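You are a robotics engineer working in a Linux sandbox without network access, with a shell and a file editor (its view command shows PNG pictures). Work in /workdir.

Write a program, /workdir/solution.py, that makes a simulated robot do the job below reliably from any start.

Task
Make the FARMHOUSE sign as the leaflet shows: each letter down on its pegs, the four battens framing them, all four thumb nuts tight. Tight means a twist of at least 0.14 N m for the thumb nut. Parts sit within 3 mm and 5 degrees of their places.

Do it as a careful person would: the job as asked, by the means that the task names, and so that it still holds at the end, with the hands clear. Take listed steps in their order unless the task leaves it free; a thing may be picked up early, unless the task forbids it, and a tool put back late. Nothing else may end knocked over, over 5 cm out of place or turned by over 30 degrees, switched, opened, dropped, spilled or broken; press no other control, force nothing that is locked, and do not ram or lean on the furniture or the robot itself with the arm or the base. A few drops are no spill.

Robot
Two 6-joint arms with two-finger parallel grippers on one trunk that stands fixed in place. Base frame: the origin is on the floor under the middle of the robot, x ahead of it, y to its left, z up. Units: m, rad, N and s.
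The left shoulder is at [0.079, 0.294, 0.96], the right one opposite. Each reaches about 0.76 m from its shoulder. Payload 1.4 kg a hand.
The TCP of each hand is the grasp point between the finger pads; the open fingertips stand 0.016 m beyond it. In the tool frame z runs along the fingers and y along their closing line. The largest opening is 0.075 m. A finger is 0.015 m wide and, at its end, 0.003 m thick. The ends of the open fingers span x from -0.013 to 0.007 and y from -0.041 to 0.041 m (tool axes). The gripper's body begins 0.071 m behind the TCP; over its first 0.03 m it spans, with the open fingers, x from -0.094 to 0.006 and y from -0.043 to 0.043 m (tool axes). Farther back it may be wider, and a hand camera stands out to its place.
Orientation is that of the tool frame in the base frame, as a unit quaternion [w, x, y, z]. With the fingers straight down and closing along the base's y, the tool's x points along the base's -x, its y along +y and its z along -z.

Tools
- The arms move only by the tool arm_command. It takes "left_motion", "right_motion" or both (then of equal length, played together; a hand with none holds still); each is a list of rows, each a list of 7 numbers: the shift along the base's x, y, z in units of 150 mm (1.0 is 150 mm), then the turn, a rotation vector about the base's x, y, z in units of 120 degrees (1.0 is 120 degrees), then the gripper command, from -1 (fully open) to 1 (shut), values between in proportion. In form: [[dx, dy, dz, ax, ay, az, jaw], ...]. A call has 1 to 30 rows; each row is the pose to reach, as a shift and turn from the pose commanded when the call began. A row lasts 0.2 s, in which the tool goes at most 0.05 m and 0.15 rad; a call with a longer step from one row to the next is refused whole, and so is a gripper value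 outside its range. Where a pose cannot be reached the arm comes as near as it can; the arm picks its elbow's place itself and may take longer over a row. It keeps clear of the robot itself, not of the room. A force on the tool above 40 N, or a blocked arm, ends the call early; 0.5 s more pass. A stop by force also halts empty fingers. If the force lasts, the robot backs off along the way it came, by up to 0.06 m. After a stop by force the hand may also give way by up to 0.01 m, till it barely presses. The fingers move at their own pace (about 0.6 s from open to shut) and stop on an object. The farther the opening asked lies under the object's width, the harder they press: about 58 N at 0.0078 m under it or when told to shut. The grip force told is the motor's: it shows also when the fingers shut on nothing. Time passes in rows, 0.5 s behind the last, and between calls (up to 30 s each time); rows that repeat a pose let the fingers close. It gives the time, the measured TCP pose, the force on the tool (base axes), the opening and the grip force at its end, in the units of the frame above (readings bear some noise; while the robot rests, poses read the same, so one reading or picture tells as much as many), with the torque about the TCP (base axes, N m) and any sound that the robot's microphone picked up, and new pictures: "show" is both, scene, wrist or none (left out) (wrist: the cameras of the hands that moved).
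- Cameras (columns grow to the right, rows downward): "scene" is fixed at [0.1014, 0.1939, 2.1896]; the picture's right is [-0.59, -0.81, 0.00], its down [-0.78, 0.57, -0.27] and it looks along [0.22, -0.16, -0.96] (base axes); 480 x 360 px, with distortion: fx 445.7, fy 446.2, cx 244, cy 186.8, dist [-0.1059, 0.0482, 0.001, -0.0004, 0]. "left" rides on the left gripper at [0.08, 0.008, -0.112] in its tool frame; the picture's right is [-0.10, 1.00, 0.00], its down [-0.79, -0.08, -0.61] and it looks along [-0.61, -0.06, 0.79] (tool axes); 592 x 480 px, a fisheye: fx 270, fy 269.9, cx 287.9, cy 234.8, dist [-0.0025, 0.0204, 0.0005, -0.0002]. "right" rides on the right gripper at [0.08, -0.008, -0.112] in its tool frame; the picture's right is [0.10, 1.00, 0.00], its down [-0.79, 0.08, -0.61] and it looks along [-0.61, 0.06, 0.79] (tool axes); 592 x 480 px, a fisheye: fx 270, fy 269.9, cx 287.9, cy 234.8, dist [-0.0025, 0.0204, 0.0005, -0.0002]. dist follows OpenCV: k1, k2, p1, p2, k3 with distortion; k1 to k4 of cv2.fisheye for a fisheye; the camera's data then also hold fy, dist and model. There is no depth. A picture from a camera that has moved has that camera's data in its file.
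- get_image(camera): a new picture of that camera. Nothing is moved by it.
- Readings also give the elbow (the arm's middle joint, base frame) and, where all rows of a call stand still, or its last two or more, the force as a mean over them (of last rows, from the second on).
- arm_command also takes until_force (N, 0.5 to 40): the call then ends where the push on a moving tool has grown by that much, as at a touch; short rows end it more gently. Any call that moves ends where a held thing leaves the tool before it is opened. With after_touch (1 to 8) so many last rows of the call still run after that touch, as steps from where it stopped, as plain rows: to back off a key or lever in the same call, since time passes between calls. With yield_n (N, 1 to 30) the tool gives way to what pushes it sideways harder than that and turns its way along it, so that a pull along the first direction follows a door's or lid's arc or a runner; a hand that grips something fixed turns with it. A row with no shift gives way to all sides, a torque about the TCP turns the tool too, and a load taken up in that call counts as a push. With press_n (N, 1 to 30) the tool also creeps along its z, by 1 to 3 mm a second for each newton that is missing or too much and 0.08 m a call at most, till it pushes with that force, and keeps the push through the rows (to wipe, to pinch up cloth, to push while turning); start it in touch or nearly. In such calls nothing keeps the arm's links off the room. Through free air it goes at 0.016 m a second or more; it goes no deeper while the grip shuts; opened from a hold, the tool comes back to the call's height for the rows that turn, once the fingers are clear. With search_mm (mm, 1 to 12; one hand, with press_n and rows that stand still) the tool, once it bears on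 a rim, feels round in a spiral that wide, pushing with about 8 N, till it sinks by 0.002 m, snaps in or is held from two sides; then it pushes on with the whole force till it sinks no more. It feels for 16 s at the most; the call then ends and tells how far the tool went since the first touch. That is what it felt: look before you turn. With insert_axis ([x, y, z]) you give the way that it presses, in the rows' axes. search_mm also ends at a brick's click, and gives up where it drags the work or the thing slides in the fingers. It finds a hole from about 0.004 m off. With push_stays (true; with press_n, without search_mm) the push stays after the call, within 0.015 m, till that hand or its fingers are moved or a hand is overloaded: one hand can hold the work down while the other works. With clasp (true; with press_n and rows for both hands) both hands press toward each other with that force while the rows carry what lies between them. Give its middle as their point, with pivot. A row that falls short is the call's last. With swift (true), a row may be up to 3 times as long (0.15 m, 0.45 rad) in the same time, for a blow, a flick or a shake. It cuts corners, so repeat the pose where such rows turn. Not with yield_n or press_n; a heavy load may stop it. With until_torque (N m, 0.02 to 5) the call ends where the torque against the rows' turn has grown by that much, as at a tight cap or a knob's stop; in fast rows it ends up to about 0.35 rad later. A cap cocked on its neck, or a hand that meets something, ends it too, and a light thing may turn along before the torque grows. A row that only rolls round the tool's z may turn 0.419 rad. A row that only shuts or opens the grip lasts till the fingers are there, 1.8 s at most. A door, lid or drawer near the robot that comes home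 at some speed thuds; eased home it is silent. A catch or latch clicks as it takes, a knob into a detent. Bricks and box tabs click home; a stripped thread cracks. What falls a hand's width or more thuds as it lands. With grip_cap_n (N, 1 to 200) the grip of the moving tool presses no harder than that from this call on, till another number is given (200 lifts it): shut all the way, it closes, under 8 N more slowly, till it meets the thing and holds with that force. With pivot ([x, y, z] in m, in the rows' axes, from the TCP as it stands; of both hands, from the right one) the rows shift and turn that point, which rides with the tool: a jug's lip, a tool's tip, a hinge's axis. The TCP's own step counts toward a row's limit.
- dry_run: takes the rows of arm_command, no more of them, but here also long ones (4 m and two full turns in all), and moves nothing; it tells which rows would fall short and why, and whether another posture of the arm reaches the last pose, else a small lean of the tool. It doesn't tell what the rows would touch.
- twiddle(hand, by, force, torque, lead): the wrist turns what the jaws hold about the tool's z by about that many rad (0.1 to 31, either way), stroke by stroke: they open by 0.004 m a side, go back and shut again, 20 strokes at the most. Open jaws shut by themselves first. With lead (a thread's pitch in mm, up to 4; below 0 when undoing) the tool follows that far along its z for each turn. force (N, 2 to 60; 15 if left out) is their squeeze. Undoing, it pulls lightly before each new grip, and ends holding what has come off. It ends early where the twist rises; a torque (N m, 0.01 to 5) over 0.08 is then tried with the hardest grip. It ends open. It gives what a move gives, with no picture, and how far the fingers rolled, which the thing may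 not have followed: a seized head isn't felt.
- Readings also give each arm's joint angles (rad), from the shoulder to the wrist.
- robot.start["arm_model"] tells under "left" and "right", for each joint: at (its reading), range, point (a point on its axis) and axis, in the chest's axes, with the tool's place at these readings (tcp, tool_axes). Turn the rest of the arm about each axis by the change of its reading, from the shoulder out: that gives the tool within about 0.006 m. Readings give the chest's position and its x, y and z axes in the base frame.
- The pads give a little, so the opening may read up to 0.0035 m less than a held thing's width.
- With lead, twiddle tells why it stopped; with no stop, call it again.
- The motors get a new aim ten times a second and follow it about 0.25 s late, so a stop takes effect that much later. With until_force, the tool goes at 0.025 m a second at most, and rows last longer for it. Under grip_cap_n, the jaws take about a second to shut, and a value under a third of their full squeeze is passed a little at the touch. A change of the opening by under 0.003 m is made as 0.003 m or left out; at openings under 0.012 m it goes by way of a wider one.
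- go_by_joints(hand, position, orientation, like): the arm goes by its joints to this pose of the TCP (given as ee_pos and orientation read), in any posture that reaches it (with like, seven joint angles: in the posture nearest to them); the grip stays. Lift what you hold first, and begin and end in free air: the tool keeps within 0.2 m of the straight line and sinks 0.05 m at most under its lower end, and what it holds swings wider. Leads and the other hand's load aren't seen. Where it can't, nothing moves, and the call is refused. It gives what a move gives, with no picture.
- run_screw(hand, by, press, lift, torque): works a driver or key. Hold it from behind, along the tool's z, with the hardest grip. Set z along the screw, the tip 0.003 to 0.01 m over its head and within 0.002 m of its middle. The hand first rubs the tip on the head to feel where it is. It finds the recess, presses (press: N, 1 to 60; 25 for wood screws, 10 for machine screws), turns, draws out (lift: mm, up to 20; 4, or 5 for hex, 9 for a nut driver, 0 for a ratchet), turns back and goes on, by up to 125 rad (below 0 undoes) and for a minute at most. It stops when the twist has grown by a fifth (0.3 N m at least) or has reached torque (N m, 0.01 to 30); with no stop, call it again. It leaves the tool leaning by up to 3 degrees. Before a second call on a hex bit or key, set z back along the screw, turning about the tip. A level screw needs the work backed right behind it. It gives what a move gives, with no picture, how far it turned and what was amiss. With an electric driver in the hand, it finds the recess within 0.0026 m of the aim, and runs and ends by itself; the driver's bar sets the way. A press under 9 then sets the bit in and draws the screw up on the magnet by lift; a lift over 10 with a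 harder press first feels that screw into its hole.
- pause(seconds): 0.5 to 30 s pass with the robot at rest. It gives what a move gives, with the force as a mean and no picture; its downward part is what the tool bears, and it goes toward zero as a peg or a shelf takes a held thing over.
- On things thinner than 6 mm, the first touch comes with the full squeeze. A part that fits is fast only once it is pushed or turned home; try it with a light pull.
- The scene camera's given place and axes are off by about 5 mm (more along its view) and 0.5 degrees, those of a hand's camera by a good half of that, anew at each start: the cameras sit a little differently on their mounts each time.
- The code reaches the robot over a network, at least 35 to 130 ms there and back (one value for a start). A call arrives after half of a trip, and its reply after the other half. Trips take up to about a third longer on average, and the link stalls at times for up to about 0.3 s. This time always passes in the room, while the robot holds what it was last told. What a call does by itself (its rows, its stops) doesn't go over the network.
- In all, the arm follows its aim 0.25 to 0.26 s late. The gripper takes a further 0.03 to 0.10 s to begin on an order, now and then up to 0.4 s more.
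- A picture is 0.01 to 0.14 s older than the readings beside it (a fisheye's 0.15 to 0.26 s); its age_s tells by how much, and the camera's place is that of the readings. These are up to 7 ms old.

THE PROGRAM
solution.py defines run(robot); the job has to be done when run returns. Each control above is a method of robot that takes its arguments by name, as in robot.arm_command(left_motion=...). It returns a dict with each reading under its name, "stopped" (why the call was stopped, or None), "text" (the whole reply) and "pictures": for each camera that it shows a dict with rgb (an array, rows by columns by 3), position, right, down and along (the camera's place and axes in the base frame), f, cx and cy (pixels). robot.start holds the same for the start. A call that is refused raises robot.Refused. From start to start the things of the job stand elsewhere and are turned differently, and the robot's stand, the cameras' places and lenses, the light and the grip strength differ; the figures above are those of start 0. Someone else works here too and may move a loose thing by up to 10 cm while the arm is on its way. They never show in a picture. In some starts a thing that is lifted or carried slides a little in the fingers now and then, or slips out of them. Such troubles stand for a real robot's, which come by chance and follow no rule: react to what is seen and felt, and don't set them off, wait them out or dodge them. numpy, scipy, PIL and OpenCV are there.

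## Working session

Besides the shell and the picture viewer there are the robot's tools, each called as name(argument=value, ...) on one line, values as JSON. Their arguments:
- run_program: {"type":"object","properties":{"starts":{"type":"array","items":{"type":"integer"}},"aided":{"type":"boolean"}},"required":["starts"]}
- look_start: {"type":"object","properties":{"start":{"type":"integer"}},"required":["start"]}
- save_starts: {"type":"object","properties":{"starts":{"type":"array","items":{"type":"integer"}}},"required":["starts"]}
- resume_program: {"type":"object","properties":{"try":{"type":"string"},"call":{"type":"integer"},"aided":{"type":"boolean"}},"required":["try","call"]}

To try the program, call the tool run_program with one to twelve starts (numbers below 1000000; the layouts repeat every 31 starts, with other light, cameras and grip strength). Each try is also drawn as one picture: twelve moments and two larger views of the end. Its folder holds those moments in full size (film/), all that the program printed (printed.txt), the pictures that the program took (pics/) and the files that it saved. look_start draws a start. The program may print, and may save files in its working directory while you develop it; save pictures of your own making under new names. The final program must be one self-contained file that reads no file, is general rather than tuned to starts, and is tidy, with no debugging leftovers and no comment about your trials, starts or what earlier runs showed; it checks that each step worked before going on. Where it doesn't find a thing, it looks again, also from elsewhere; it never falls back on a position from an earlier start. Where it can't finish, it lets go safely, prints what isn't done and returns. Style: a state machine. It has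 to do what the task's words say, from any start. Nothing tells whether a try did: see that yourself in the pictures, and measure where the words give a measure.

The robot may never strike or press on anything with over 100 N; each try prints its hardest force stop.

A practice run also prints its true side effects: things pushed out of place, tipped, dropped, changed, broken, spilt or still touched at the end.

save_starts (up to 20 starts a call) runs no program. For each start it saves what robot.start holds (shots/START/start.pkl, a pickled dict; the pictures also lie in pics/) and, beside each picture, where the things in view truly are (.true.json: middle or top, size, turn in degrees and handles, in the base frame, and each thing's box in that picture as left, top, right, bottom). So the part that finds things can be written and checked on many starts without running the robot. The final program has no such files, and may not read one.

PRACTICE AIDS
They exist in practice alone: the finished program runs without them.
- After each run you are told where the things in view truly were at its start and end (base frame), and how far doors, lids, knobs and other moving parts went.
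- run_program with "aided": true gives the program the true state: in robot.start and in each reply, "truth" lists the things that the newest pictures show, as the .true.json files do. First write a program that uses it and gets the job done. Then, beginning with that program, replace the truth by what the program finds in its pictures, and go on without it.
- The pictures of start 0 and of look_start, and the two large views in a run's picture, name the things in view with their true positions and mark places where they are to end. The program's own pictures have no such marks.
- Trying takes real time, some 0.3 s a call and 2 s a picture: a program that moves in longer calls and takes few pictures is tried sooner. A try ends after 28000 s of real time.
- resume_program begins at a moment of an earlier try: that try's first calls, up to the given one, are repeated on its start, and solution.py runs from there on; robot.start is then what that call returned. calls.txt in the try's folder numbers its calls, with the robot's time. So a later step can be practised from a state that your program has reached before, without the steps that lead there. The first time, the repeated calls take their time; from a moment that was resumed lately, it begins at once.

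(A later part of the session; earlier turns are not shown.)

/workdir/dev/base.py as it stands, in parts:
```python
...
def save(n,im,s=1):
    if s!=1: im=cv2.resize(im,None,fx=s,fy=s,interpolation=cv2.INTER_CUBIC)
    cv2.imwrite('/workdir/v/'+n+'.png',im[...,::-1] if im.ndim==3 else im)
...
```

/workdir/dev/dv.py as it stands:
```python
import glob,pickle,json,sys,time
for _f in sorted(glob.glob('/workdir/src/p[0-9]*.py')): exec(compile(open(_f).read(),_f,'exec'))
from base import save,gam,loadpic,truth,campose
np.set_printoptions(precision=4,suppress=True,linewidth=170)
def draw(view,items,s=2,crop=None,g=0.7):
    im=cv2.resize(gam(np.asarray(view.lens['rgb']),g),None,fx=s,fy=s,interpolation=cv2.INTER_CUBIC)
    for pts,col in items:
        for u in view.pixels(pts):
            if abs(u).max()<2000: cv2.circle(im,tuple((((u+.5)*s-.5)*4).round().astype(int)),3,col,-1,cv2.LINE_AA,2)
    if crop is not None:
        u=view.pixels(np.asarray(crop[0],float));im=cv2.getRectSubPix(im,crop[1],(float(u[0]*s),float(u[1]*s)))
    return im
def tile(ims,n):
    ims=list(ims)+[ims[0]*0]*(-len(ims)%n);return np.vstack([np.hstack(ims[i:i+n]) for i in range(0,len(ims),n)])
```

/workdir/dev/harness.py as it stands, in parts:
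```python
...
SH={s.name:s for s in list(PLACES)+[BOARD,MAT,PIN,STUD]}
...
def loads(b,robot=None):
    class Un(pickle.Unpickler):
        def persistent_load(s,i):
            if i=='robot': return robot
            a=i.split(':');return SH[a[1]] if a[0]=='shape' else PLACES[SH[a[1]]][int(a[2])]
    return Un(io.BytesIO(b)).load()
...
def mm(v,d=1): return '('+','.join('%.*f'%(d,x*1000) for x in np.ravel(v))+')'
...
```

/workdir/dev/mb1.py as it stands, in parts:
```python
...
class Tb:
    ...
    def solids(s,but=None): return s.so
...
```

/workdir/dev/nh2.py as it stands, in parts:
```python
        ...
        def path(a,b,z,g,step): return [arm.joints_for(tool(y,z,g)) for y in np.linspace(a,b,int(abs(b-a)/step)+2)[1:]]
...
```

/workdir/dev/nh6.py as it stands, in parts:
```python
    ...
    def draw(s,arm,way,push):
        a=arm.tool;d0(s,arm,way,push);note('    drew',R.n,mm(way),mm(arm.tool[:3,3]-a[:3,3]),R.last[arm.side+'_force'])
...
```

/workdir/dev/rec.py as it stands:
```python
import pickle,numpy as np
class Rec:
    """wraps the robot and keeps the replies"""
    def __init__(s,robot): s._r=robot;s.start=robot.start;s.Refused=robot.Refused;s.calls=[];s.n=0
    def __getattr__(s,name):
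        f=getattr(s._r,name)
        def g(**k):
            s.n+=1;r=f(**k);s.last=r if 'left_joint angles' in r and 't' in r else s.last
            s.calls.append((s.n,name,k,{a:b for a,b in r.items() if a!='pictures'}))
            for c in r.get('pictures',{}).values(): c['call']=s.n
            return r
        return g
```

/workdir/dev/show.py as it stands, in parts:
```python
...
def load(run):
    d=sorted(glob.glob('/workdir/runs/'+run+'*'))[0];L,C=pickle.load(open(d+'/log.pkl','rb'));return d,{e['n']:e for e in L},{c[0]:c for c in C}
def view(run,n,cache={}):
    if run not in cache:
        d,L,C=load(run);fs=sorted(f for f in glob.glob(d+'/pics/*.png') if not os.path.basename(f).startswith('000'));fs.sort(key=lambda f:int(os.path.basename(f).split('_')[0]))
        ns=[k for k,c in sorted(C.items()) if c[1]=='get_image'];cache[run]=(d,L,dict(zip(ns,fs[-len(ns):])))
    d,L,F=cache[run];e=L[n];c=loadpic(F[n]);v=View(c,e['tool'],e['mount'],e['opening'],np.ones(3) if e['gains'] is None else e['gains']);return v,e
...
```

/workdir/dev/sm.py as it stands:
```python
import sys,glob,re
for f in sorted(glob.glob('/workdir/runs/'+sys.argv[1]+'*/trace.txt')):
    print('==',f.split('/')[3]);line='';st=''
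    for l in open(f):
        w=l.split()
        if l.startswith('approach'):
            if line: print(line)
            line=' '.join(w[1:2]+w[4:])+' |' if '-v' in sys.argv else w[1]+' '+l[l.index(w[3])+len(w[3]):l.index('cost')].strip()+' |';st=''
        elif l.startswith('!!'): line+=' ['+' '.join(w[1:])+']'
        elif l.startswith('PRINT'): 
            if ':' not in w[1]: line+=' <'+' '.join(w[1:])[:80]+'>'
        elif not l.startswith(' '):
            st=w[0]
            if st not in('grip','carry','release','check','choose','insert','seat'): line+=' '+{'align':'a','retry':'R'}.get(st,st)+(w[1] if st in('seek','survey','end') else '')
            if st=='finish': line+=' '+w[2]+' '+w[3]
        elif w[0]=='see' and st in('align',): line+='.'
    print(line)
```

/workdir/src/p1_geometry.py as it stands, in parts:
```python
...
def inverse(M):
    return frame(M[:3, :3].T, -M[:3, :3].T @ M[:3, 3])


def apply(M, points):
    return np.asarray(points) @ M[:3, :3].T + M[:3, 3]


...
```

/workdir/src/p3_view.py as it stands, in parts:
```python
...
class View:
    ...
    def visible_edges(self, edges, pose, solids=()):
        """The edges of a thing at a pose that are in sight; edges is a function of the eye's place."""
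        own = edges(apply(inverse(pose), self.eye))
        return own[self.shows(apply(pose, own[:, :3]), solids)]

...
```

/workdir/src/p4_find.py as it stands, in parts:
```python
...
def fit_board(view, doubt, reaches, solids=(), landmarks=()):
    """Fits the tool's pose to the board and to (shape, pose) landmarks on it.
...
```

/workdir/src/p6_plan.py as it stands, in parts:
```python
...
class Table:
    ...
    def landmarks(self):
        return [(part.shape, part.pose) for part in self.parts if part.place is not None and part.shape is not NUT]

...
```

```bash
cd /workdir; python3 dev/sm.py 033 | sed 's/choose_nut inspect choose_nut vet/NV/g; s/engage start_thread run_down/ESR/g; s/ vet$//' | awk '/^==/{print; next} /\[|R |seek|drag|doubt|finish|tighten|vet vet vet/{print}' | cut -c1-700
```

```text
== 033_start102
55 H | a...... R a..
122 R | a....
230 F | a.. R a... R a....
384 short batten | [Trouble the short batten sits otherwise in the fingers than planned 400] recover put_back let_go seek406
451 long batten | a............ R a....... interlock doubt seek511 drag seek527
583 thumb nut | a.... ESR NV
628 thumb nut | a.. ESR NV
669 thumb nut | a...... ESR choose_nut drag seek715 NV
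753 thumb nut | a.. ESR tighten tighten [Trouble the move ended early: stopped in row 21 (left hand): the held thing left the tool; the commanded pose is now the measured one 821] recover let_go tighten tighten tighten [Trouble the move ended early: stopped in row 21 (right hand): the held thing left the tool; the commanded pose is now the measured one 876] recover let_go tighten tighten tighten tighten tighten tighten finish t1555 rt4803 <The sign is finished.> end937
== 033_start105
134 R | a..... vet vet vet
174 S | [Trouble the move ended early: stopped in row 13 (right hand): the held thing left the tool; the commanded pose is now the measured one 184] recover let_go seek189
220 A | [Trouble the move ended early: out of reach 221] recover let_go
225 A | a...... R a.....
324 U | a.... seek348 survey348
465 long batten | a.......... R a...... interlock NV
529 thumb nut | a.... ESR NV
570 thumb nut | a.. engage [Trouble the board does not show where it should be 590] recover put_back let_go seek596 choose_nut inspect [Lost the thumb nut does not show where it should be 604] recover let_go seek605 survey611 choose_nut inspect choose_nut inspect [Lost the thumb nut does not show where it should be 673] recover let_go seek674 survey682 seek731 survey731 NV
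801 thumb nut | a.. engage [Trouble the board does not show where it should be 817] recover put_back let_go seek823 choose_nut seek825 survey832 seek881 survey881 seek929 survey929 seek979 survey979 end1027
== 033_start106
127 R | a......
263 A | [Lost the A does not show where it should be 267] recover let_go seek268 vet vet vet
479 thumb nut | a.. ESR NV
516 thumb nut | a.. ESR NV
583 thumb nut | a.... engage R a.. engage R a.. engage R a. ESR choose_nut drag seek647 NV
684 thumb nut | a.. ESR tighten tighten [Trouble the move ended early: stopped in row 23 (left hand): the held thing left the tool; the commanded pose is now the measured one 763] recover let_go tighten tighten tighten tighten tighten tighten tighten tighten finish t1488 rt4803 <The sign is finished.> end868
== 033_start112
134 R | a....
267 U stop | lay_down vet vet vet vet vet vet vet
494 thumb nut | a.. ESR NV
537 thumb nut | a.. ESR NV
601 thumb nut | a.. ESR NV
672 thumb nut | a.... ESR tighten tighten tighten tighten [Trouble the move ended early: stopped in row 25 (right hand): the held thing left the tool; the commanded pose is now the measured one 768] recover let_go tighten tighten tighten tighten tighten tighten finish t1346 rt4074 <The sign is finished.> end832
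== 033_start113
133 R | [Lost the R does not show where it should be 136] recover let_go seek137
143 R | a.... R a...
332 short batten | a.. R a..... R a... R a... R a.. R a.. R a.. R a.. R [Trouble the short batten does not go onto its pins 404] recover put_back let_go seek410
416 short batten | a.. R a.....
452 short batten | a... R a...
489 long batten | a...... R a....... R a..... interlock
555 long batten | a...... R a.. interlock seek596 survey596 NV
620 thumb nut | a... ESR NV
666 thumb nut | a..... ESR NV
739 thumb nut | a... ESR choose_nut drag seek782 NV
852 thumb nut | a.... ESR tighten tighten tighten tighten tighten tighten tighten tighten tighten finish t1653 rt5022 <The sign is finished.> end1009
== 033_start116
134 R | a...
300 short batten | a... R a....... R a..... R a......
401 long batten | a.............. R a....... interlock
472 long batten | a...... R a....... interlock NV
534 thumb nut | a.. ESR NV choose_nut
573 thumb nut | [Lost the thumb nut does not show where it should be 576] recover let_go seek577 NV
586 thumb nut | a..... ESR NV
632 thumb nut stop | lay_down choose_nut drag seek662 choose_nut drag seek673 NV
714 thumb nut | a.. engage R a... ESR [Trouble the move ended early: stopped in row 13 (right hand): the held thing left the tool; the commanded pose is now the measured one 749] recover let_go NV
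765 thumb nut | a..... ESR tighten tighten tighten tighten tighten tighten tighten tighten tighten finish t1557 rt4907 <The sign is finished.> end955
== 033_start118
78 M | [Lost the M does not show where it should be 81] recover let_go seek82
116 O | a... R a... R a..
158 R | a..
291 E | a.. R a....
352 short batten | a... R a.... R a... R a.. R a... R a..... R a.. R a.. R [Trouble the short batten does not go onto its pins 429] recover put_back let_go seek435
441 short batten | a.... R a.. R a.. R a.... R a.. R a.. R a...
555 long batten | [Trouble the long batten lies otherwise than planned 559] recover let_go
569 long batten | [Trouble the long batten lies otherwise than planned 576] recover let_go
586 long batten | a.... R a.. R a.. interlock NV
703 thumb nut | a.. ESR NV
769 thumb nut | a.. ESR NV
871 thumb nut | a.. ESR NV
908 thumb nut | a... ESR tighten tighten tighten tighten tighten tighten tighten tighten tighten finish t1712 rt4980 <The sign is finished.> end1052
== 033_start119
55 H | a... R a..
140 R | a..
296 short batten | a..... R a.....
367 long batten | a...... R a.... interlock
416 long batten | a... [Lost the long batten does not show where it should be 435] recover put_back let_go seek444
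497 thumb nut | a... ESR NV
562 thumb nut | a.. ESR NV
690 thumb nut | a.... ESR NV
732 thumb nut | a... ESR tighten tighten tighten tighten tighten tighten tighten tighten tighten finish t1416 rt4386 <The sign is finished.> end880
== 033_start122
110 R | a...
291 M | a..... seek318 survey318
424 long batten | [Trouble the long batten lies otherwise than planned 428] recover let_go
438 long batten | a...... R a... interlock NV
493 thumb nut | a.. ESR NV
561 thumb nut | a... ESR NV
655 thumb nut | a..... ESR NV
697 thumb nut | a..... ESR tighten [Trouble the move ended early: stopped in row 25 (left hand): the held thing left the tool; the commanded pose is now the measured one 741] recover let_go tighten tighten tighten tighten tighten tighten tighten tighten tighten finish t1412 rt4319 <The sign is finished.> end856
== 033_start96
135 R | a...
267 U stop | lay_down vet vet vet vet
316 U | a.. seek336 survey336
402 long batten | a...... R a... interlock
508 thumb nut stop | [Lost the thumb nut does not show where it should be 512] recover let_go seek513 survey521 NV
555 thumb nut | a... ESR NV
598 thumb nut | a.. ESR NV
637 thumb nut | a.. ESR NV
702 thumb nut | a.. ESR tighten tighten tighten tighten tighten tighten tighten tighten tighten finish t1438 rt4177 <The sign is finished.> end854
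== 033_start98
106 O | [Lost the O does not show where it should be 109] recover let_go seek110
116 O | a... R a..
150 R | a.... vet
284 U stop | [Trouble the move ended early: stopped in row 6 (right hand): the held thing left the tool; the commanded pose is now the measured one 295] recover let_go seek297 doubt seek301 doubt seek303 doubt seek305 doubt finish t435 rt1150 <Not done: U, short batten, short batten, long batten, long batten, thumb nut, th> end308
== 033_start99
54 H | a....... R a..
146 R | a..
250 F | [Trouble the move ended early: stopped in row 5 (left hand): the held thing left the tool; the commanded pose is now the measured one 258] recover let_go seek263
387 long batten | a.............. R a.... interlock
447 long batten | [Trouble the long batten lies otherwise than planned 451] recover let_go
505 thumb nut | a... ESR NV
544 thumb nut | a.. ESR NV
608 thumb nut | a... ESR NV
674 thumb nut | a.... ESR tighten [Trouble the move ended early: stopped in row 25 (left hand): the held thing left the tool; the commanded pose is now the measured one 718] recover let_go tighten tighten tighten tighten tighten tighten tighten tighten tighten finish t1444 rt4356 <The sign is finished.> end842
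```

```bash
cd /workdir; awk -v a=525 -v b=612 '/^[a-z_]+ [0-9]+ t/{n=$2} n>=a&&n<=b' runs/033_start105/trace.txt | cut -c1-200 | head -150
```

```text
choose 525 t664 rt1940 
choose_nut 525 t664 rt1940 
vet 525 t664 rt1940 
approach 529 t664 rt1942 thumb nut  cost0.0 at(-334,-29,-1) yaw-0 tilt0 left w21 o37 p10 l0
  see 532 l 0.87/618 (0.3,0.0,-0.2) o37.4
    fit thumb nut 1.00/60 (-1.2,0.6,0.5) tilt0.1
  see 534 l 0.85/485 (-0.2,-0.2,0.5) o37.4
    fit thumb nut 0.92/55 (-0.3,-0.5,0.5) tilt0.2
grip 535 t673 rt1957 
    move 536 (0.3,-1.6,0.1) F[-6.2, -0.8, 7.8]
    move 538 (-0.1,-1.0,-2.5) F[-0.1, -0.4, -4.3]
carry 538 t678 rt1982 
  see 539 l 0.85/484 (-0.5,0.3,0.5) o20.3
    fit thumb nut 1.00/18 (0.2,0.4,0.0) tilt0.2
align 540 t682 rt1993 
  see 541 l 0.89/413 (-0.6,0.8,0.8) o20.3
    fit thumb nut 1.00/18 (0.1,-1.0,19.3) tilt0.5
  see 543 l 0.88/394 (-0.2,0.1,0.3) o20.3
    fit thumb nut 1.00/18 (0.6,-0.1,13.3) tilt0.6
  see 545 l 0.88/390 (0.0,0.8,0.5) o20.3
    fit thumb nut 1.00/18 (0.3,3.4,13.1) tilt0.3
  see 547 l 0.88/390 (-0.1,-0.2,0.4) o20.3
    fit thumb nut 1.00/18 (0.6,2.3,13.1) tilt0.2
engage 547 t687 rt2012 
    move 548 (0.6,1.0,-2.3) F[-2.9, 1.1, 4.7]
  see 549 l 0.89/377 (-1.4,-0.1,0.6) o20.3
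    fit thumb nut 1.00/18 (-0.9,0.6,6.0) tilt1.0
start_thread 549 t689 rt2025 
    move 551 (1.1,-0.7,2.5) F[-8.7, 0.7, 4.0]
run_down 552 t697 rt2078 
choose 561 t748 rt2281 
choose_nut 561 t748 rt2281 
inspect 561 t748 rt2281 
  see 566 r 0.00/0 (0.0,0.0,-0.0) o37.4
    ways a67 (426,93,-1) c0.85 0.00 -0.18@40 -0.31@260 -0.33@220 -0.18
choose 566 t760 rt2301 
choose_nut 566 t760 rt2301 
vet 566 t760 rt2301 
approach 570 t760 rt2303 thumb nut  cost0.4 at(424,93,-1) yaw0 tilt0 right w21 o37 p20 l-0
  see 573 r 0.57/17 (-1.0,1.1,0.9) o37.4
    fit thumb nut 1.00/50 (1.8,-0.8,-0.4) tilt0.2
  see 575 r 0.54/13 (-1.6,0.7,1.0) o37.4
    fit thumb nut 1.00/52 (0.2,0.6,-0.4) tilt0.1
grip 578 t774 rt2330 
    move 579 (-0.7,-2.4,-1.5) F[-2.2, 0.2, 6.5]
    move 581 (-1.0,-0.4,-1.4) F[-1.2, 0.2, -4.4]
carry 581 t779 rt2354 
  see 582 r 0.54/15 (-0.4,0.9,0.9) o20.6
    fit thumb nut 1.00/22 (1.2,3.1,0.0) tilt0.7
align 583 t782 rt2365 
  see 584 r 0.76/352 (0.4,0.6,0.3) o20.6
    fit thumb nut 0.91/20 (0.2,-0.7,18.3) tilt0.3
  see 586 r 0.77/332 (0.1,-0.3,-0.3) o20.6
    fit thumb nut 0.68/15 (0.4,1.3,13.0) tilt0.2
engage 586 t784 rt2373 
    move 587 (1.2,0.5,-1.2) F[-3.0, 0.5, 5.9]
  see 588 r 0.80/296 (-0.9,-0.4,1.1) o20.6
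    fit thumb nut 0.82/18 (-0.2,-1.2,8.1) tilt0.9
  see 590 r 0.10/43 (-71.5,-0.1,0.6) o20.6
    fit thumb nut 0.67/14 (0.3,-0.3,5.0) tilt0.7
!! Trouble the board does not show where it should be 590
PRINT engage: the board does not show where it should be
recover 590 t790 rt2439 
put_back 590 t790 rt2439 
let_go 593 t823 rt2657 
choose 596 t828 rt2674 
seek 596 t828 rt2674 
  see 598 r 0.10/13 (-0.2,1.2,0.4) o30.4
choose 598 t830 rt2681 
choose_nut 598 t830 rt2681 
inspect 598 t830 rt2681 
  see 601 r 0.00/0 (-0.0,0.0,-0.0) o36.5
    ways a68 (366,205,-9) c0.29 -0.04 -0.15@80 -0.02@340 0.00@180 -0.02
  see 604 r 0.00/0 (0.0,0.0,-0.0) o36.5
    ways a68 (366,205,-9) c0.29 -0.19 -0.06@280 -0.03@160 0.00@100 -0.18
!! Lost the thumb nut does not show where it should be 604
PRINT inspect: the thumb nut does not show where it should be
recover 604 t842 rt2703 
let_go 604 t842 rt2703 
choose 605 t845 rt2706 
seek 605 t845 rt2706 
  see 607 r 0.14/7 (0.2,1.0,0.7) o36.5
  see 609 r 0.15/154 (1.7,0.6,-1.5) o36.5
  see 611 r 0.00/0 (0.0,0.0,-0.0) o36.5
survey 611 t857 rt2729 
  see 613 r 0.04/14 (0.7,-0.5,0.1) o36.5
  see 615 r 0.08/21 (0.2,-1.7,-0.9) o36.5
  see 617 r 0.06/29 (0.0,-0.4,0.1) o36.5
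  see 620 r 0.04/1 (0.4,-0.0,-0.2) o36.5
  see 622 r 0.09/17 (0.3,0.0,0.7) o36.5
  see 624 r 0.11/76 (-72.8,-2.1,0.7) o36.5
  see 627 l 0.13/63 (2.0,-0.7,-1.2) o37.1
  see 629 l 0.07/3 (0.0,-0.3,-0.1) o37.1
  see 631 l 0.13/69 (-0.5,-0.8,0.2) o37.1
  see 633 l 0.13/58 (-1.3,-1.5,-0.2) o37.1
  see 635 l 0.08/15 (0.5,0.1,-0.0) o37.1
  see 637 l 0.08/90 (-74.7,-3.4,1.2) o37.1
  see 640 r 0.12/3 (-0.1,-0.5,-0.0) o36.5
  see 642 r 0.00/0 (0.0,0.0,-0.0) o36.5
  see 644 r 0.03/7 (0.2,-1.0,-0.7) o36.5
  see 646 r 0.10/80 (-74.2,-3.7,1.0) o36.5
```

View /workdir/runs/033_start105/film.png

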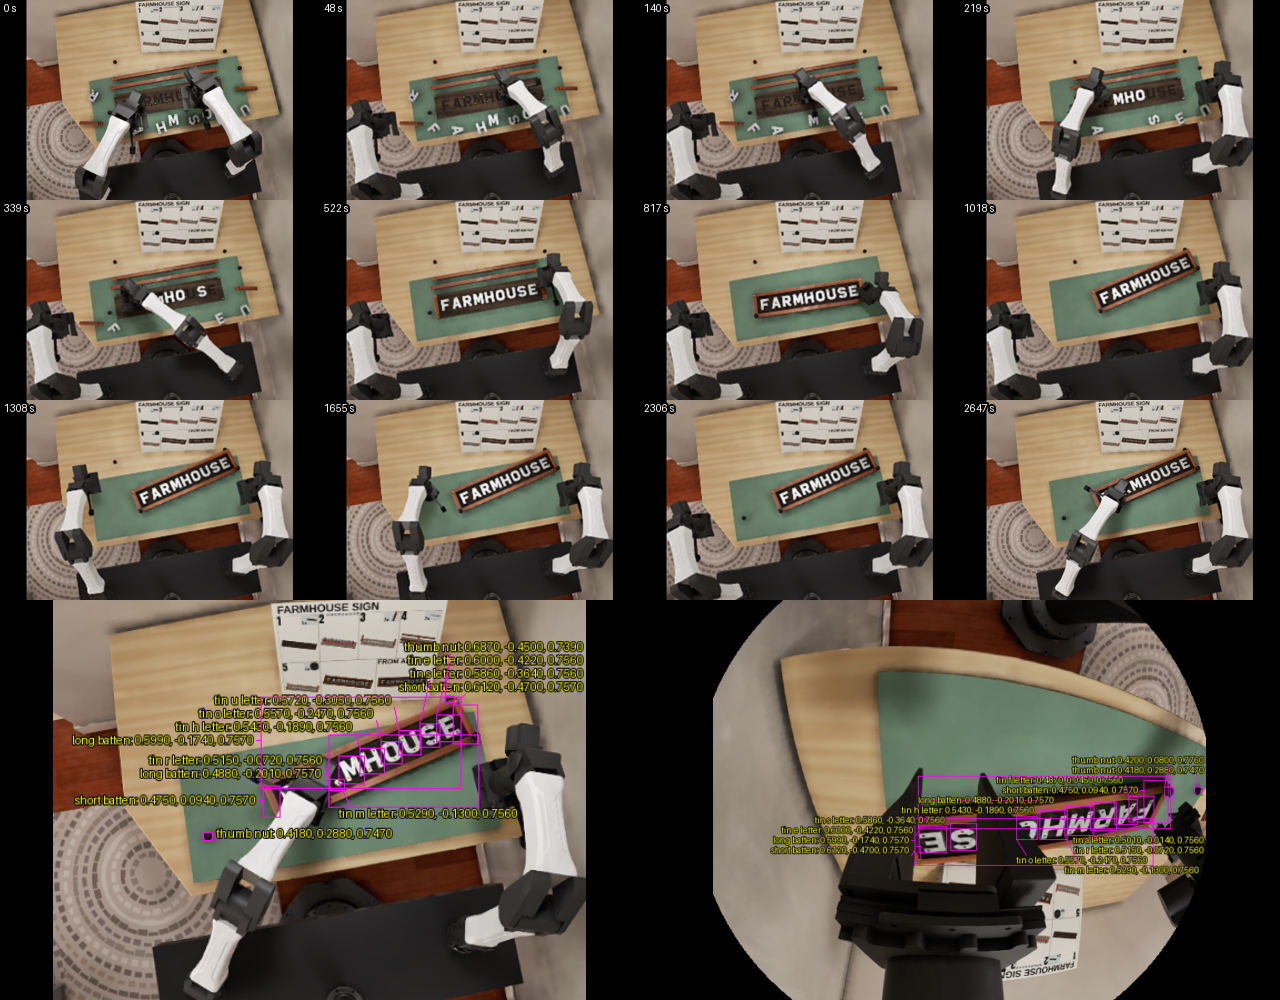

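```bash
cd /workdir/dev; python3 show.py "at=(0,0,0.0)" "size=None" s=1 cols=3 033_start105 584 586 588 590 598 609; grep -E "^(58[5-9]|59[0-8]) " ../runs/033_start105/calls.txt | cut -c1-300
```

```text
585 784.1 s arm_command
586 784.2 s get_image
587 786.5 s arm_command
588 786.5 s get_image
589 790.2 s arm_command
590 790.3 s get_image
591 816.6 s arm_command
592 820.2 s arm_command
593 823.4 s arm_command
594 824.6 s arm_command
595 826.0 s arm_command
596 827.6 s arm_command
597 830.1 s arm_command
598 830.2 s get_image
```

View /workdir/v/o.png

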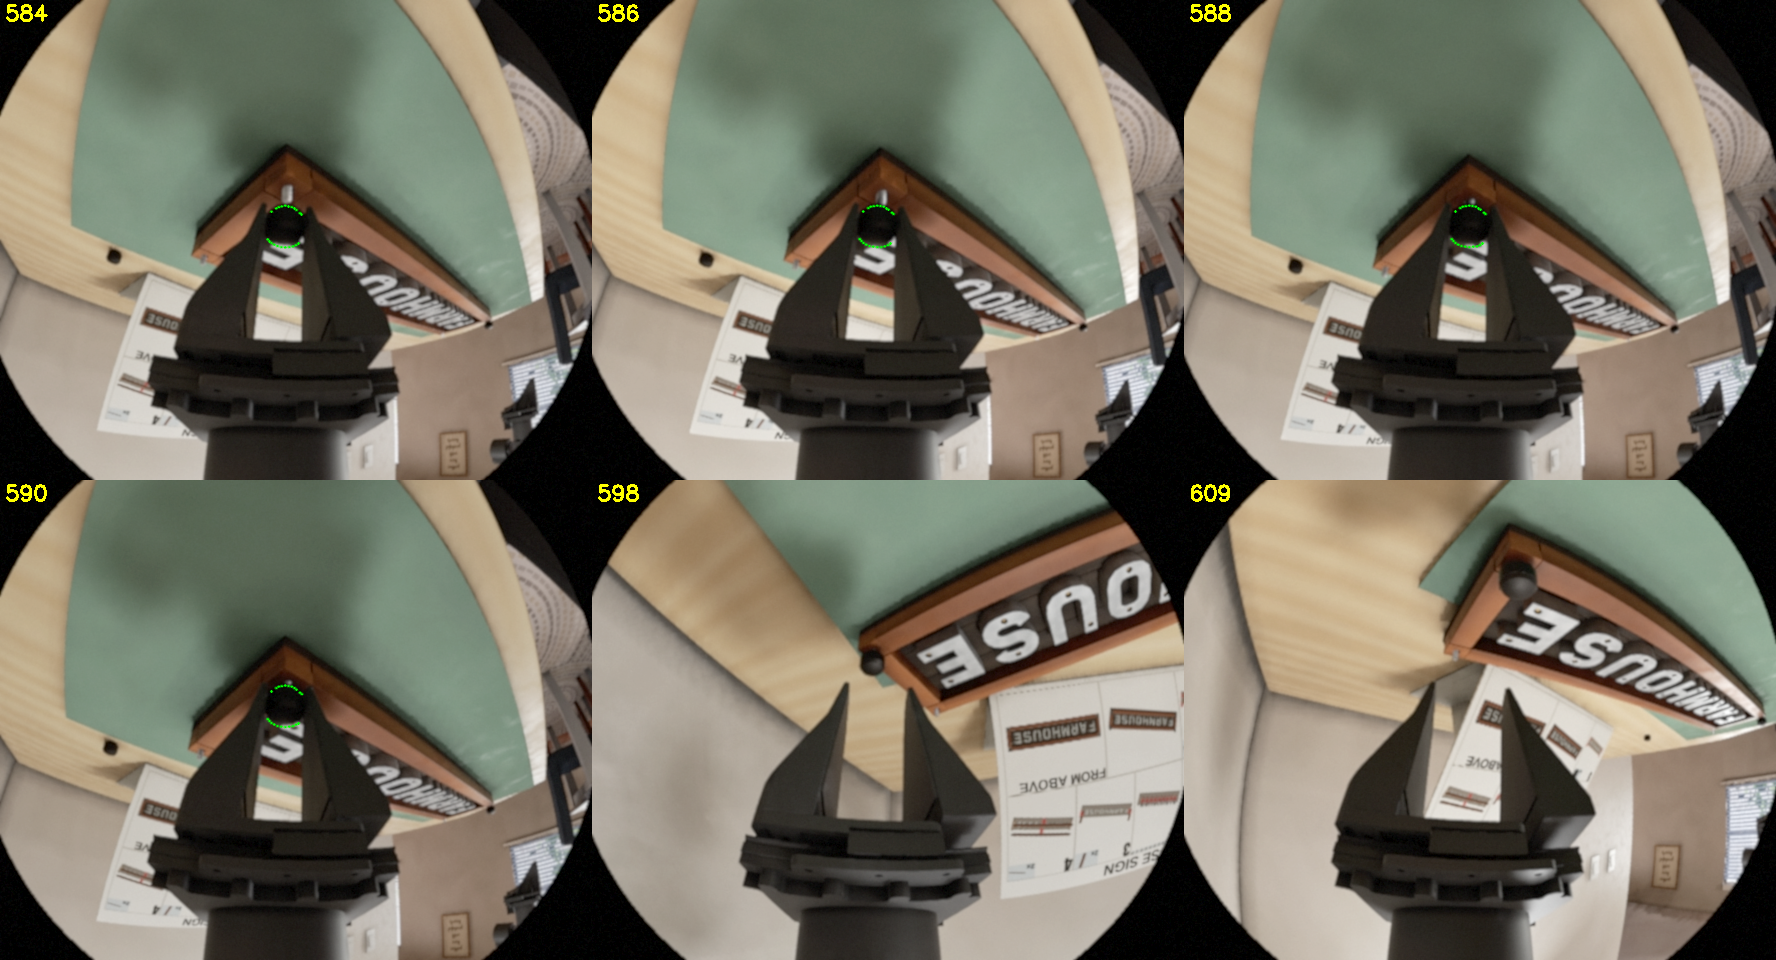

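```bash
cd /workdir/dev; cat > tb1.py <<'EOF'
from show import *
from harness import loads
run='033_start105';CK=pickle.load(open('/workdir/runs/%s/ck.pkl'%run,'rb'));print([(n,c[2]) for n,c in CK.items() if 580<n<596])
job=loads(CK[586][3]);cell=job.cell;arm=cell.arms[1]
doubt=cell.calibration.doubt(arm.side,arm.q,arm.way);print(np.sqrt(np.diag(doubt)))
v8,e8=view(run,588);v,e=view(run,590)
print('model change',six(inverse(e8['model'])@e['model']),'588 fit-model',six(inverse(e8['model'])@e8['tool']), e['q']-e8['q'],e['cmd']-e8['cmd'])
for nm,T in(('model',e['model']),('prev',e8['tool'])):
  for reaches in((8,5,3,2,2),(8,8,6,4,3,2,2),(3,2,2)):
    v.tool=T;f=cell.tie(arm,v,doubt,reaches);print(nm,reaches,'%.2f/%d'%(f.share,f.count),six(inverse(e['model'])@f.pose))
v.tool=e8['tool'];f=cell.tie(arm,v,doubt);v.tool=f.pose
ims=[]
for vv in(v8,v):
    it=[(apply(np.eye(4),vv.visible_edges(board_edges,np.eye(4),cell.table.solids())[:,:3]),(0,255,0))]
    for sh,p in cell.table.landmarks(): it.append((apply(p,vv.visible_edges(sh.edges,p,[s for s in cell.table.solids() if s[1] is not p])[::2,:3]),(255,255,0)))
    ims.append(draw(vv,it,3,(apply(vv.tool,np.array((0,0,.02))),(1000,700))))
save('o',tile(ims,2))
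EOF
python3 tb1.py
```

```text
[(581, 'carry'), (583, 'align'), (586, 'engage'), (590, 'put_back'), (593, 'let_go')]
[0.001  0.001  0.0009 0.0033 0.0032 0.0035]
model change [-0.0001  0.0002  0.0022 -0.0021 -0.0019 -0.0004] 588 fit-model [-0.0006  0.001  -0.001  -0.0055  0.0013 -0.0012] [ 0.     0.007  0.    -0.007  0.002  0.   ] [0. 0. 0. 0. 0. 0.]
model (8, 5, 3, 2, 2) 0.58/209 [ 0.0003  0.0011  0.0003 -0.0007 -0.0066  0.0097]
model (8, 8, 6, 4, 3, 2, 2) 0.58/212 [ 0.0003  0.0011  0.0002 -0.0003 -0.0066  0.0099]
model (3, 2, 2) 0.79/288 [-0.0005  0.0004 -0.0005 -0.0045  0.003  -0.0017]
prev (8, 5, 3, 2, 2) 0.59/226 [ 0.0006  0.0015 -0.0009  0.0018 -0.0008  0.013 ]
prev (8, 8, 6, 4, 3, 2, 2) 0.59/226 [ 0.0006  0.0015 -0.0009  0.0019 -0.0013  0.013 ]
prev (3, 2, 2) 0.78/297 [-0.0007  0.0004 -0.0008 -0.0069  0.0073 -0.0002]
```

View /workdir/v/o.png

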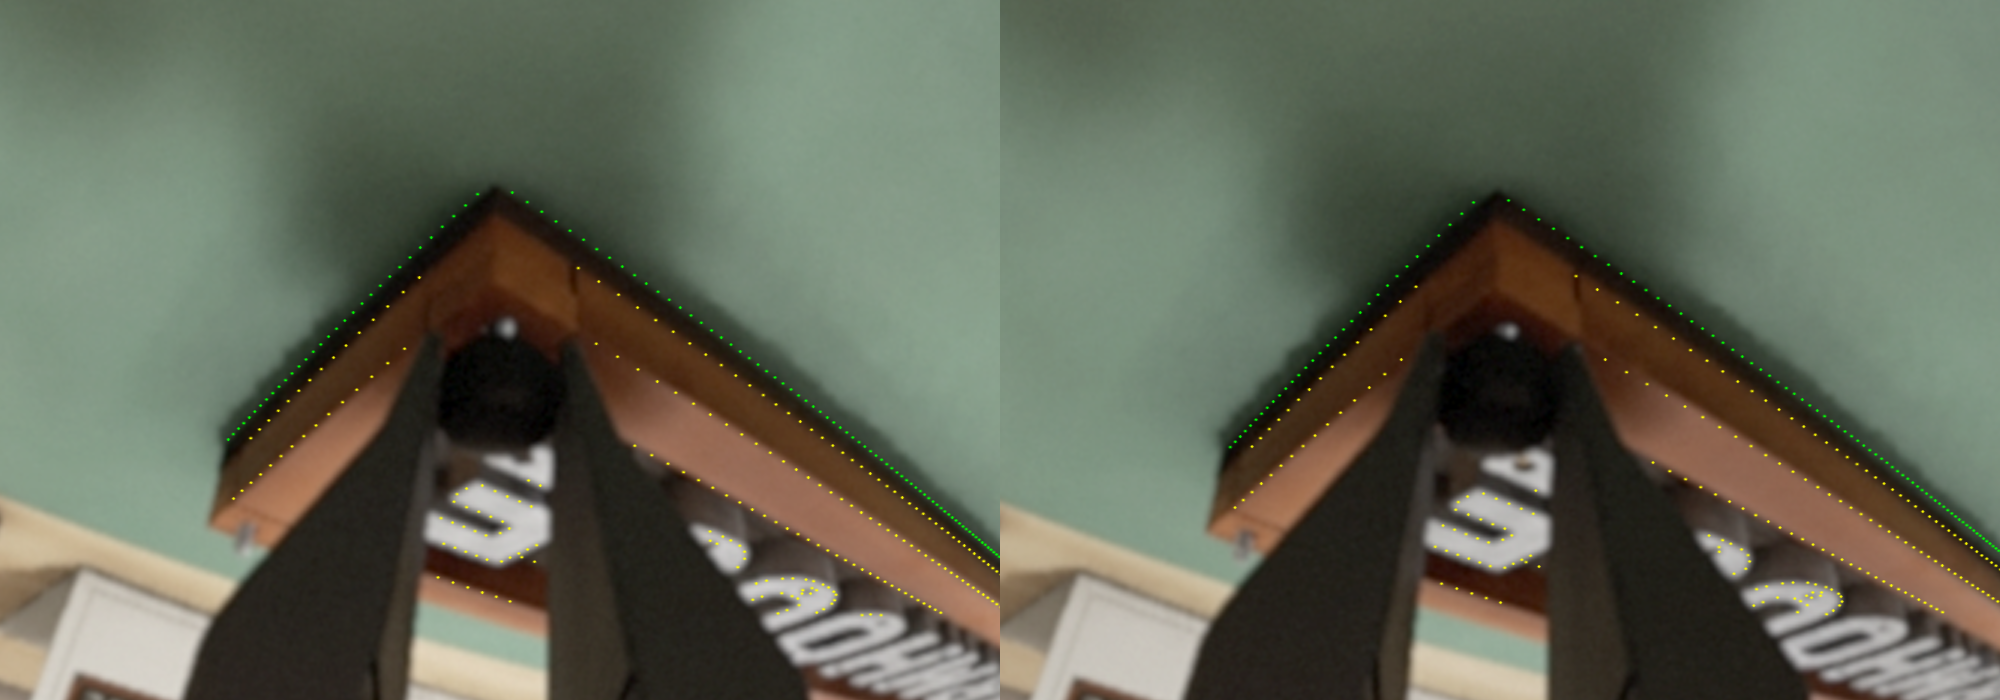

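```bash
cd /workdir/dev; cat > tb2.py <<'EOF'
from show import *
from multiprocessing import Pool
D=np.diag(np.square([.001,.001,.0009,.0033,.0032,.0035]))
def one(run):
    d,L,C=load(run);out=[]
    for n,e in L.items():
        if e['state'] not in('align','engage','check','tighten') or n>780: continue
        v,_=view(run,n);so=[(SH[a],b) for a,b in e['solids']]
        lm=[(s,p) for s,p in so if s is not NUT and any(norm(p[:3,3]-q[:3,3])<1e-6 for q in PLACES[s])]
        F=[]
        for reaches in((8,5,3,2,2),(4,3,2,2),(2.5,2,2)):
            v.tool=e['model'];F.append(fit_board(v,4*D,reaches,so,lm))
        tip=lambda f:apply(f.pose,np.array([0.0,0,.025]))
        out.append((run[-3:],n,e['state'],e['fits'][0][0] if e['fits'] else '',[f.share for f in F],[f.count for f in F],[tip(f)-tip(F[0]) for f in F]))
    return out
if __name__=='__main__':
    runs=[os.path.basename(d) for r in sys.argv[1:] for d in sorted(glob.glob('/workdir/runs/%s*'%r))]
    R=sum(Pool(2).map(one,runs),[]);pickle.dump(R,open('/tmp/tb2.pkl','wb'))
    S=np.array([r[4] for r in R]);print(len(R));print(np.percentile(S,[0,1,5,25,50],axis=0).round(2));print(np.percentile(S.max(1),[0,1,5,25,50]).round(2))
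    for r in R:
        k=int(np.argmax(r[4]))
        if r[4][k]>r[4][0]+.03: print(*r[:4],np.round(r[4],2),r[5],mm(r[6][k]))
EOF
time python3 tb2.py 033 | tail -70
```

```text
1126
[[0.6  0.31 0.17]
 [0.74 0.73 0.59]
 [0.78 0.78 0.76]
 [0.86 0.86 0.85]
 [0.91 0.91 0.91]]
[0.73 0.75 0.79 0.87 0.91]
102 368 align short batten [0.91 0.96 0.4 ] [489, 516, 214] (-1.6,-2.3,2.6)
102 370 align short batten [0.89 0.96 0.97] [449, 484, 487] (-1.6,-2.3,2.5)
102 372 align short batten [0.89 0.97 0.97] [451, 488, 487] (-1.5,-2.2,2.5)
105 481 align long batten [0.74 0.77 0.78] [257, 266, 268] (-0.1,0.1,-0.2)
105 483 align long batten [0.79 0.83 0.83] [364, 385, 385] (0.2,0.1,0.1)
105 486 align long batten [0.78 0.79 0.81] [352, 360, 366] (-0.4,-0.0,0.5)
105 489 align long batten [0.77 0.84 0.85] [351, 381, 384] (-0.1,0.1,0.3)
105 499 align long batten [0.78 0.79 0.82] [360, 363, 376] (-0.0,0.1,0.2)
105 503 align long batten [0.77 0.82 0.83] [356, 376, 384] (-0.1,0.1,0.2)
105 505 align long batten [0.78 0.84 0.83] [361, 389, 385] (0.1,0.1,0.2)
105 507 align long batten [0.78 0.79 0.82] [355, 359, 376] (-0.1,0.1,0.2)
105 590 engage thumb nut [0.6  0.77 0.78] [219, 282, 283] (0.4,0.7,0.7)
106 457 align long batten [0.82 0.83 0.86] [205, 209, 216] (-0.0,0.1,-0.1)
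106 596 align thumb nut [0.78 0.88 0.89] [249, 281, 282] (0.8,-0.9,0.9)
106 598 align thumb nut [0.88 0.91 0.91] [254, 263, 264] (0.2,-0.2,0.2)
106 600 align thumb nut [0.79 0.92 0.92] [240, 278, 279] (0.9,-0.8,0.8)
106 602 align thumb nut [0.81 0.91 0.91] [241, 271, 271] (0.6,-0.5,0.6)
106 606 engage thumb nut [0.92 0.95 0.95] [243, 252, 251] (0.1,-0.1,0.1)
106 608 align thumb nut [0.85 0.88 0.88] [273, 283, 283] (1.3,-1.3,1.3)
106 610 align thumb nut [0.83 0.92 0.92] [240, 265, 265] (0.4,-0.4,0.4)
106 616 align thumb nut [0.79 0.88 0.88] [250, 279, 279] (0.8,-0.9,0.8)
106 618 align thumb nut [0.84 0.9  0.9 ] [242, 259, 259] (0.4,-0.4,0.4)
106 620 engage thumb nut [0.89 0.92 0.92] [236, 244, 245] (0.2,-0.2,0.2)
106 622 engage thumb nut [0.89 0.92 0.93] [237, 246, 247] (0.2,-0.1,0.1)
112 510 align thumb nut [0.76 0.83 0.83] [223, 243, 244] (0.4,-0.3,0.2)
112 512 engage thumb nut [0.81 0.85 0.85] [214, 224, 224] (0.0,0.0,0.1)
113 531 align long batten [0.83 0.86 0.87] [220, 227, 229] (-0.1,-0.0,-0.0)
113 637 align thumb nut [0.77 0.81 0.84] [225, 238, 246] (0.1,-0.0,0.2)
116 311 align short batten [0.88 0.83 0.93] [476, 448, 499] (-0.9,-1.5,1.6)
116 313 align short batten [0.89 0.89 0.96] [436, 438, 472] (-1.3,-1.9,2.2)
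118 410 align short batten [0.91 0.91 0.95] [450, 451, 469] (-0.8,-3.0,1.3)
118 458 align short batten [0.9  0.9  0.93] [457, 459, 474] (-1.4,-2.9,2.0)
118 620 align long batten [0.76 0.8  0.73] [263, 278, 251] (-0.5,0.2,-0.8)
119 574 align thumb nut [0.9  0.94 0.7 ] [424, 442, 330] (0.0,0.2,0.3)
122 508 align thumb nut [0.8  0.84 0.83] [257, 270, 269] (0.3,-0.3,0.2)
122 510 align thumb nut [0.79 0.87 0.88] [245, 268, 272] (0.5,-0.5,0.5)
122 512 engage thumb nut [0.79 0.86 0.85] [208, 226, 225] (0.5,-0.5,0.5)
t99 369 align short batten [0.89 0.92 0.92] [439, 454, 456] (-1.6,-2.2,2.5)
t99 519 align thumb nut [0.79 0.81 0.82] [232, 239, 243] (0.4,-0.5,0.6)
t99 521 align thumb nut [0.77 0.83 0.84] [230, 246, 250] (1.2,-1.1,1.3)
t99 523 engage thumb nut [0.79 0.85 0.86] [216, 232, 234] (0.6,-0.6,0.6)
real	0m54.549s
user	1m44.762s
sys	0m0.396s
```

```bash
cd /workdir/dev; awk -v a=332 -v b=450 '/^[a-z_]+ [0-9]+ t/{n=$2} n>=a&&n<=b' ../runs/033_start113/trace.txt | cut -c1-150 | grep -v "^insert\|^retry" | head -120
```

```text
approach 332 t464 rt1321 short batten  cost2.0 at(445,92,1) yaw-1 tilt5 right w20 o36 p35 l7
  see 336 r 0.00/0 (0.0,0.0,-0.0) o36.2
    fit short batten 0.89/128 (5.2,2.7,-3.7) (5.2,4.4,-3.9) tilt5.1
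  see 338 r 0.00/0 (0.0,0.0,-0.0) o36.2
    fit short batten 0.95/138 (-1.1,-1.4,2.2) (-1.2,-2.5,1.2) tilt5.2
grip 342 t481 rt1347 
    move 344 (-0.8,-0.7,-1.4) F[0.0, -1.3, -3.4]
carry 344 t484 rt1358 
  see 345 r 0.00/0 (0.0,0.0,-0.0) o18.9
    fit short batten 0.96/90 (0.0,-1.4,-1.8) (0.1,0.2,-1.0) tilt5.7
align 346 t489 rt1371 
  see 347 r 0.96/505 (0.2,2.7,0.2) o18.9
    fit short batten 0.91/96 (-0.9,5.0,36.8) (-0.2,5.0,37.5) tilt0.6
  see 349 r 0.94/510 (-0.6,1.8,0.2) o18.9
    fit short batten 0.94/99 (-0.3,2.9,33.6) (-0.4,2.9,33.8) tilt0.2
    move 350 (0.3,-0.7,-1.2) F[-0.9, 0.6, 5.6]
align 352 t499 rt1414 
  see 353 r 0.96/538 (-2.1,0.4,-0.7) o18.9
    fit short batten 0.84/88 (-0.9,-2.4,36.7) (-1.2,-2.4,35.4) tilt0.7
  see 355 r 0.92/517 (0.7,-0.3,0.8) o18.9
    fit short batten 0.86/89 (-1.8,0.1,33.8) (-0.6,0.1,33.3) tilt0.4
  see 357 r 0.94/511 (-0.7,0.9,0.3) o18.9
    fit short batten 0.88/91 (-1.3,3.8,32.7) (-1.8,3.8,33.5) tilt0.6
  see 359 r 0.91/522 (1.0,0.7,0.1) o18.9
    fit short batten 0.93/98 (-0.5,0.5,32.0) (-0.6,0.5,31.4) tilt0.3
  see 361 r 0.94/514 (-0.7,0.8,0.0) o18.9
    fit short batten 0.85/88 (-0.6,0.9,31.7) (-0.4,0.9,31.1) tilt0.3
    move 362 (0.2,-0.5,-1.1) F[-2.8, 1.9, 6.1]
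align 364 t515 rt1474 
  see 365 r 0.96/541 (-0.6,-0.1,-0.3) o18.9
    fit short batten 0.88/91 (0.1,-4.4,34.8) (0.2,-4.4,32.8) tilt1.0
  see 367 r 0.95/522 (0.5,0.2,-0.3) o18.9
    fit short batten 0.93/98 (1.8,1.9,33.5) (1.5,1.9,34.0) tilt0.8
  see 369 r 0.94/519 (0.3,-0.1,-0.3) o18.9
    fit short batten 0.92/97 (0.5,-0.5,32.9) (0.7,-0.5,32.4) tilt1.3
    move 370 (-0.2,-0.6,-0.9) F[-4.6, 1.2, 7.2]
align 372 t526 rt1523 
  see 373 r 0.96/534 (0.8,-0.1,-0.2) o18.9
    fit short batten 0.95/100 (1.3,-2.8,36.0) (1.9,-2.8,34.5) tilt0.7
  see 375 r 0.93/501 (0.1,0.5,0.2) o18.9
    fit short batten 0.94/99 (1.6,1.8,31.5) (2.0,1.8,31.0) tilt0.3
  see 377 r 0.95/511 (-0.3,-0.0,-0.1) o18.9
    fit short batten 0.93/98 (0.4,2.8,31.8) (0.6,2.8,31.7) tilt0.2
    move 378 (-0.0,-1.0,-1.8) F[-0.2, 0.5, 6.5]
align 380 t537 rt1571 
  see 381 r 0.97/531 (0.7,0.0,-0.7) o18.9
    fit short batten 0.91/96 (0.7,-0.5,35.8) (1.0,-0.5,35.0) tilt0.4
  see 383 r 0.92/498 (0.5,0.4,-0.3) o18.9
    fit short batten 0.91/94 (-1.0,0.2,29.8) (-0.4,0.1,29.4) tilt0.2
    move 384 (0.0,-1.0,-2.0) F[-3.0, 0.7, 7.6]
align 386 t547 rt1615 
  see 387 r 0.90/526 (0.2,-1.1,0.8) o18.9
    fit short batten 0.91/95 (-1.9,-3.5,39.2) (-2.0,-3.5,37.8) tilt0.7
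  see 389 r 0.95/519 (-1.2,0.2,-0.3) o18.9
    fit short batten 0.96/100 (1.3,0.5,30.9) (0.3,0.5,30.3) tilt0.7
    move 390 (-1.3,-0.2,-1.1) F[-1.3, 1.1, 6.2]
align 392 t557 rt1656 
  see 393 r 0.96/536 (0.4,-0.2,-0.6) o18.7
    fit short batten 0.95/99 (0.9,-4.0,37.2) (1.4,-4.0,35.5) tilt1.0
  see 395 r 0.96/516 (-0.0,-0.1,-0.6) o18.7
    fit short batten 0.96/100 (0.2,2.6,32.9) (0.5,2.6,32.6) tilt0.2
    move 396 (-1.3,-0.7,-1.6) F[-5.7, 0.4, 8.6]
align 398 t566 rt1699 
  see 399 r 0.97/543 (-1.2,-0.2,-0.4) o18.7
    fit short batten 0.92/96 (-2.6,-2.3,36.9) (-3.4,-2.3,36.1) tilt0.5
  see 401 r 0.97/529 (0.2,0.1,-0.3) o18.7
    fit short batten 0.89/93 (0.6,1.5,33.7) (0.5,1.5,34.0) tilt0.2
    move 402 (0.5,-1.3,-1.7) F[-1.5, 1.5, 6.7]
!! Trouble the short batten does not go onto its pins 404
PRINT retry: the short batten does not go onto its pins
recover 404 t576 rt1742 
put_back 404 t576 rt1742 
let_go 407 t584 rt1761 
choose 410 t588 rt1772 
seek 410 t588 rt1772 
  see 412 r 0.84/64 (-0.4,-1.2,-1.3) o28.6
choose 412 t592 rt1780 
vet 412 t592 rt1780 
approach 416 t592 rt1782 short batten  cost2.2 at(450,97,-2) yaw179 tilt5 right w20 o36 p24 l12
  see 419 r 0.00/0 (0.0,0.0,-0.0) o35.7
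    fit short batten 0.90/128 (1.7,0.3,-1.2) (1.7,0.7,-1.7) tilt4.7
  see 421 r 0.00/0 (0.0,0.0,-0.0) o35.7
    fit short batten 0.90/134 (-0.8,-0.1,-0.5) (-0.8,0.1,-0.4) tilt4.7
grip 422 t604 rt1802 
    move 424 (-1.3,-0.8,-0.2) F[-1.2, -0.4, -2.9]
carry 424 t607 rt1809 
  see 425 r 0.00/0 (0.0,0.0,-0.0) o19.2
    fit short batten 0.95/91 (-1.8,0.3,0.6) (-1.7,-0.2,1.8) tilt14.6
align 426 t612 rt1823 
  see 427 r 0.96/510 (0.4,0.1,-0.7) o19.2
    fit short batten 0.91/87 (3.1,2.6,36.9) (2.6,2.6,35.6) tilt0.8
  see 429 r 0.96/519 (0.5,-0.1,-0.7) o19.2
    fit short batten 0.89/85 (0.1,0.8,31.1) (0.7,0.8,31.9) tilt0.6
    move 430 (-1.2,-0.9,-1.7) F[-0.3, -0.3, 5.0]
align 432 t622 rt1869 
  see 433 r 0.96/534 (0.4,-0.2,-0.6) o19.0
    fit short batten 0.89/85 (1.4,-3.4,37.0) (1.4,-3.4,37.9) tilt0.9
  see 435 r 0.93/501 (-0.0,-0.3,-0.5) o19.0
    fit short batten 0.92/89 (-1.3,0.6,30.6) (-1.2,0.6,31.1) tilt0.4
  see 437 r 0.96/513 (0.1,-0.1,-0.6) o19.0
    fit short batten 0.89/84 (-0.1,2.4,34.0) (-0.8,2.5,31.3) tilt1.4
  see 439 r 0.96/522 (0.4,-0.1,-1.1) o19.0
    fit short batten 0.92/92 (-1.8,2.0,34.1) (-0.0,2.0,32.1) tilt1.5
  see 441 r 0.95/495 (0.1,-0.3,-1.0) o19.0
    fit short batten 0.93/89 (0.4,3.4,30.0) (-0.1,3.4,31.1) tilt0.7
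    move 442 (0.5,-1.1,-7.4) F[-1.6, 0.2, 2.8]
seat 442 t632 rt1907 
    move 443 (-0.5,1.4,-1.0) F[1.5, -1.6, 7.3]
release 443 t635 rt1924 
check 446 t640 rt1936 
  see 447 r 0.96/496 (-0.9,-0.1,-0.6) o27.0
    fit short batten 0.93/136 (-0.4,1.2,-0.7) (-0.6,1.2,-0.8) tilt0.0
choose 447 t640 rt1938 
vet 447 t640 rt1939 
```

```bash
cd /workdir/dev; python3 show.py "at=(0,0,0.02)" "size=(1000,800)" s=2 cols=2 033_start113 360 033_start118 410 033_start102 370 033_start116 313
```

```text
Traceback (most recent call last):
  File "/workdir/dev/show.py", line 22, in <module>
    else: ims.append(overlay(run,int(a),s,size,at,dots,g))
                     ~~~~~~~^^^^^^^^^^^^^^^^^^^^^^^^^^^^^
  File "/workdir/dev/show.py", line 12, in overlay
    v,e=view(run,n);it=[]
        ~~~~^^^^^^^
  File "/workdir/dev/show.py", line 9, in view
    d,L,F=cache[run];e=L[n];c=loadpic(F[n]);v=View(c,e['tool'],e['mount'],e['opening'],np.ones(3) if e['gains'] is None else e['gains']);return v,e
                       ~^^^
KeyError: 360
```

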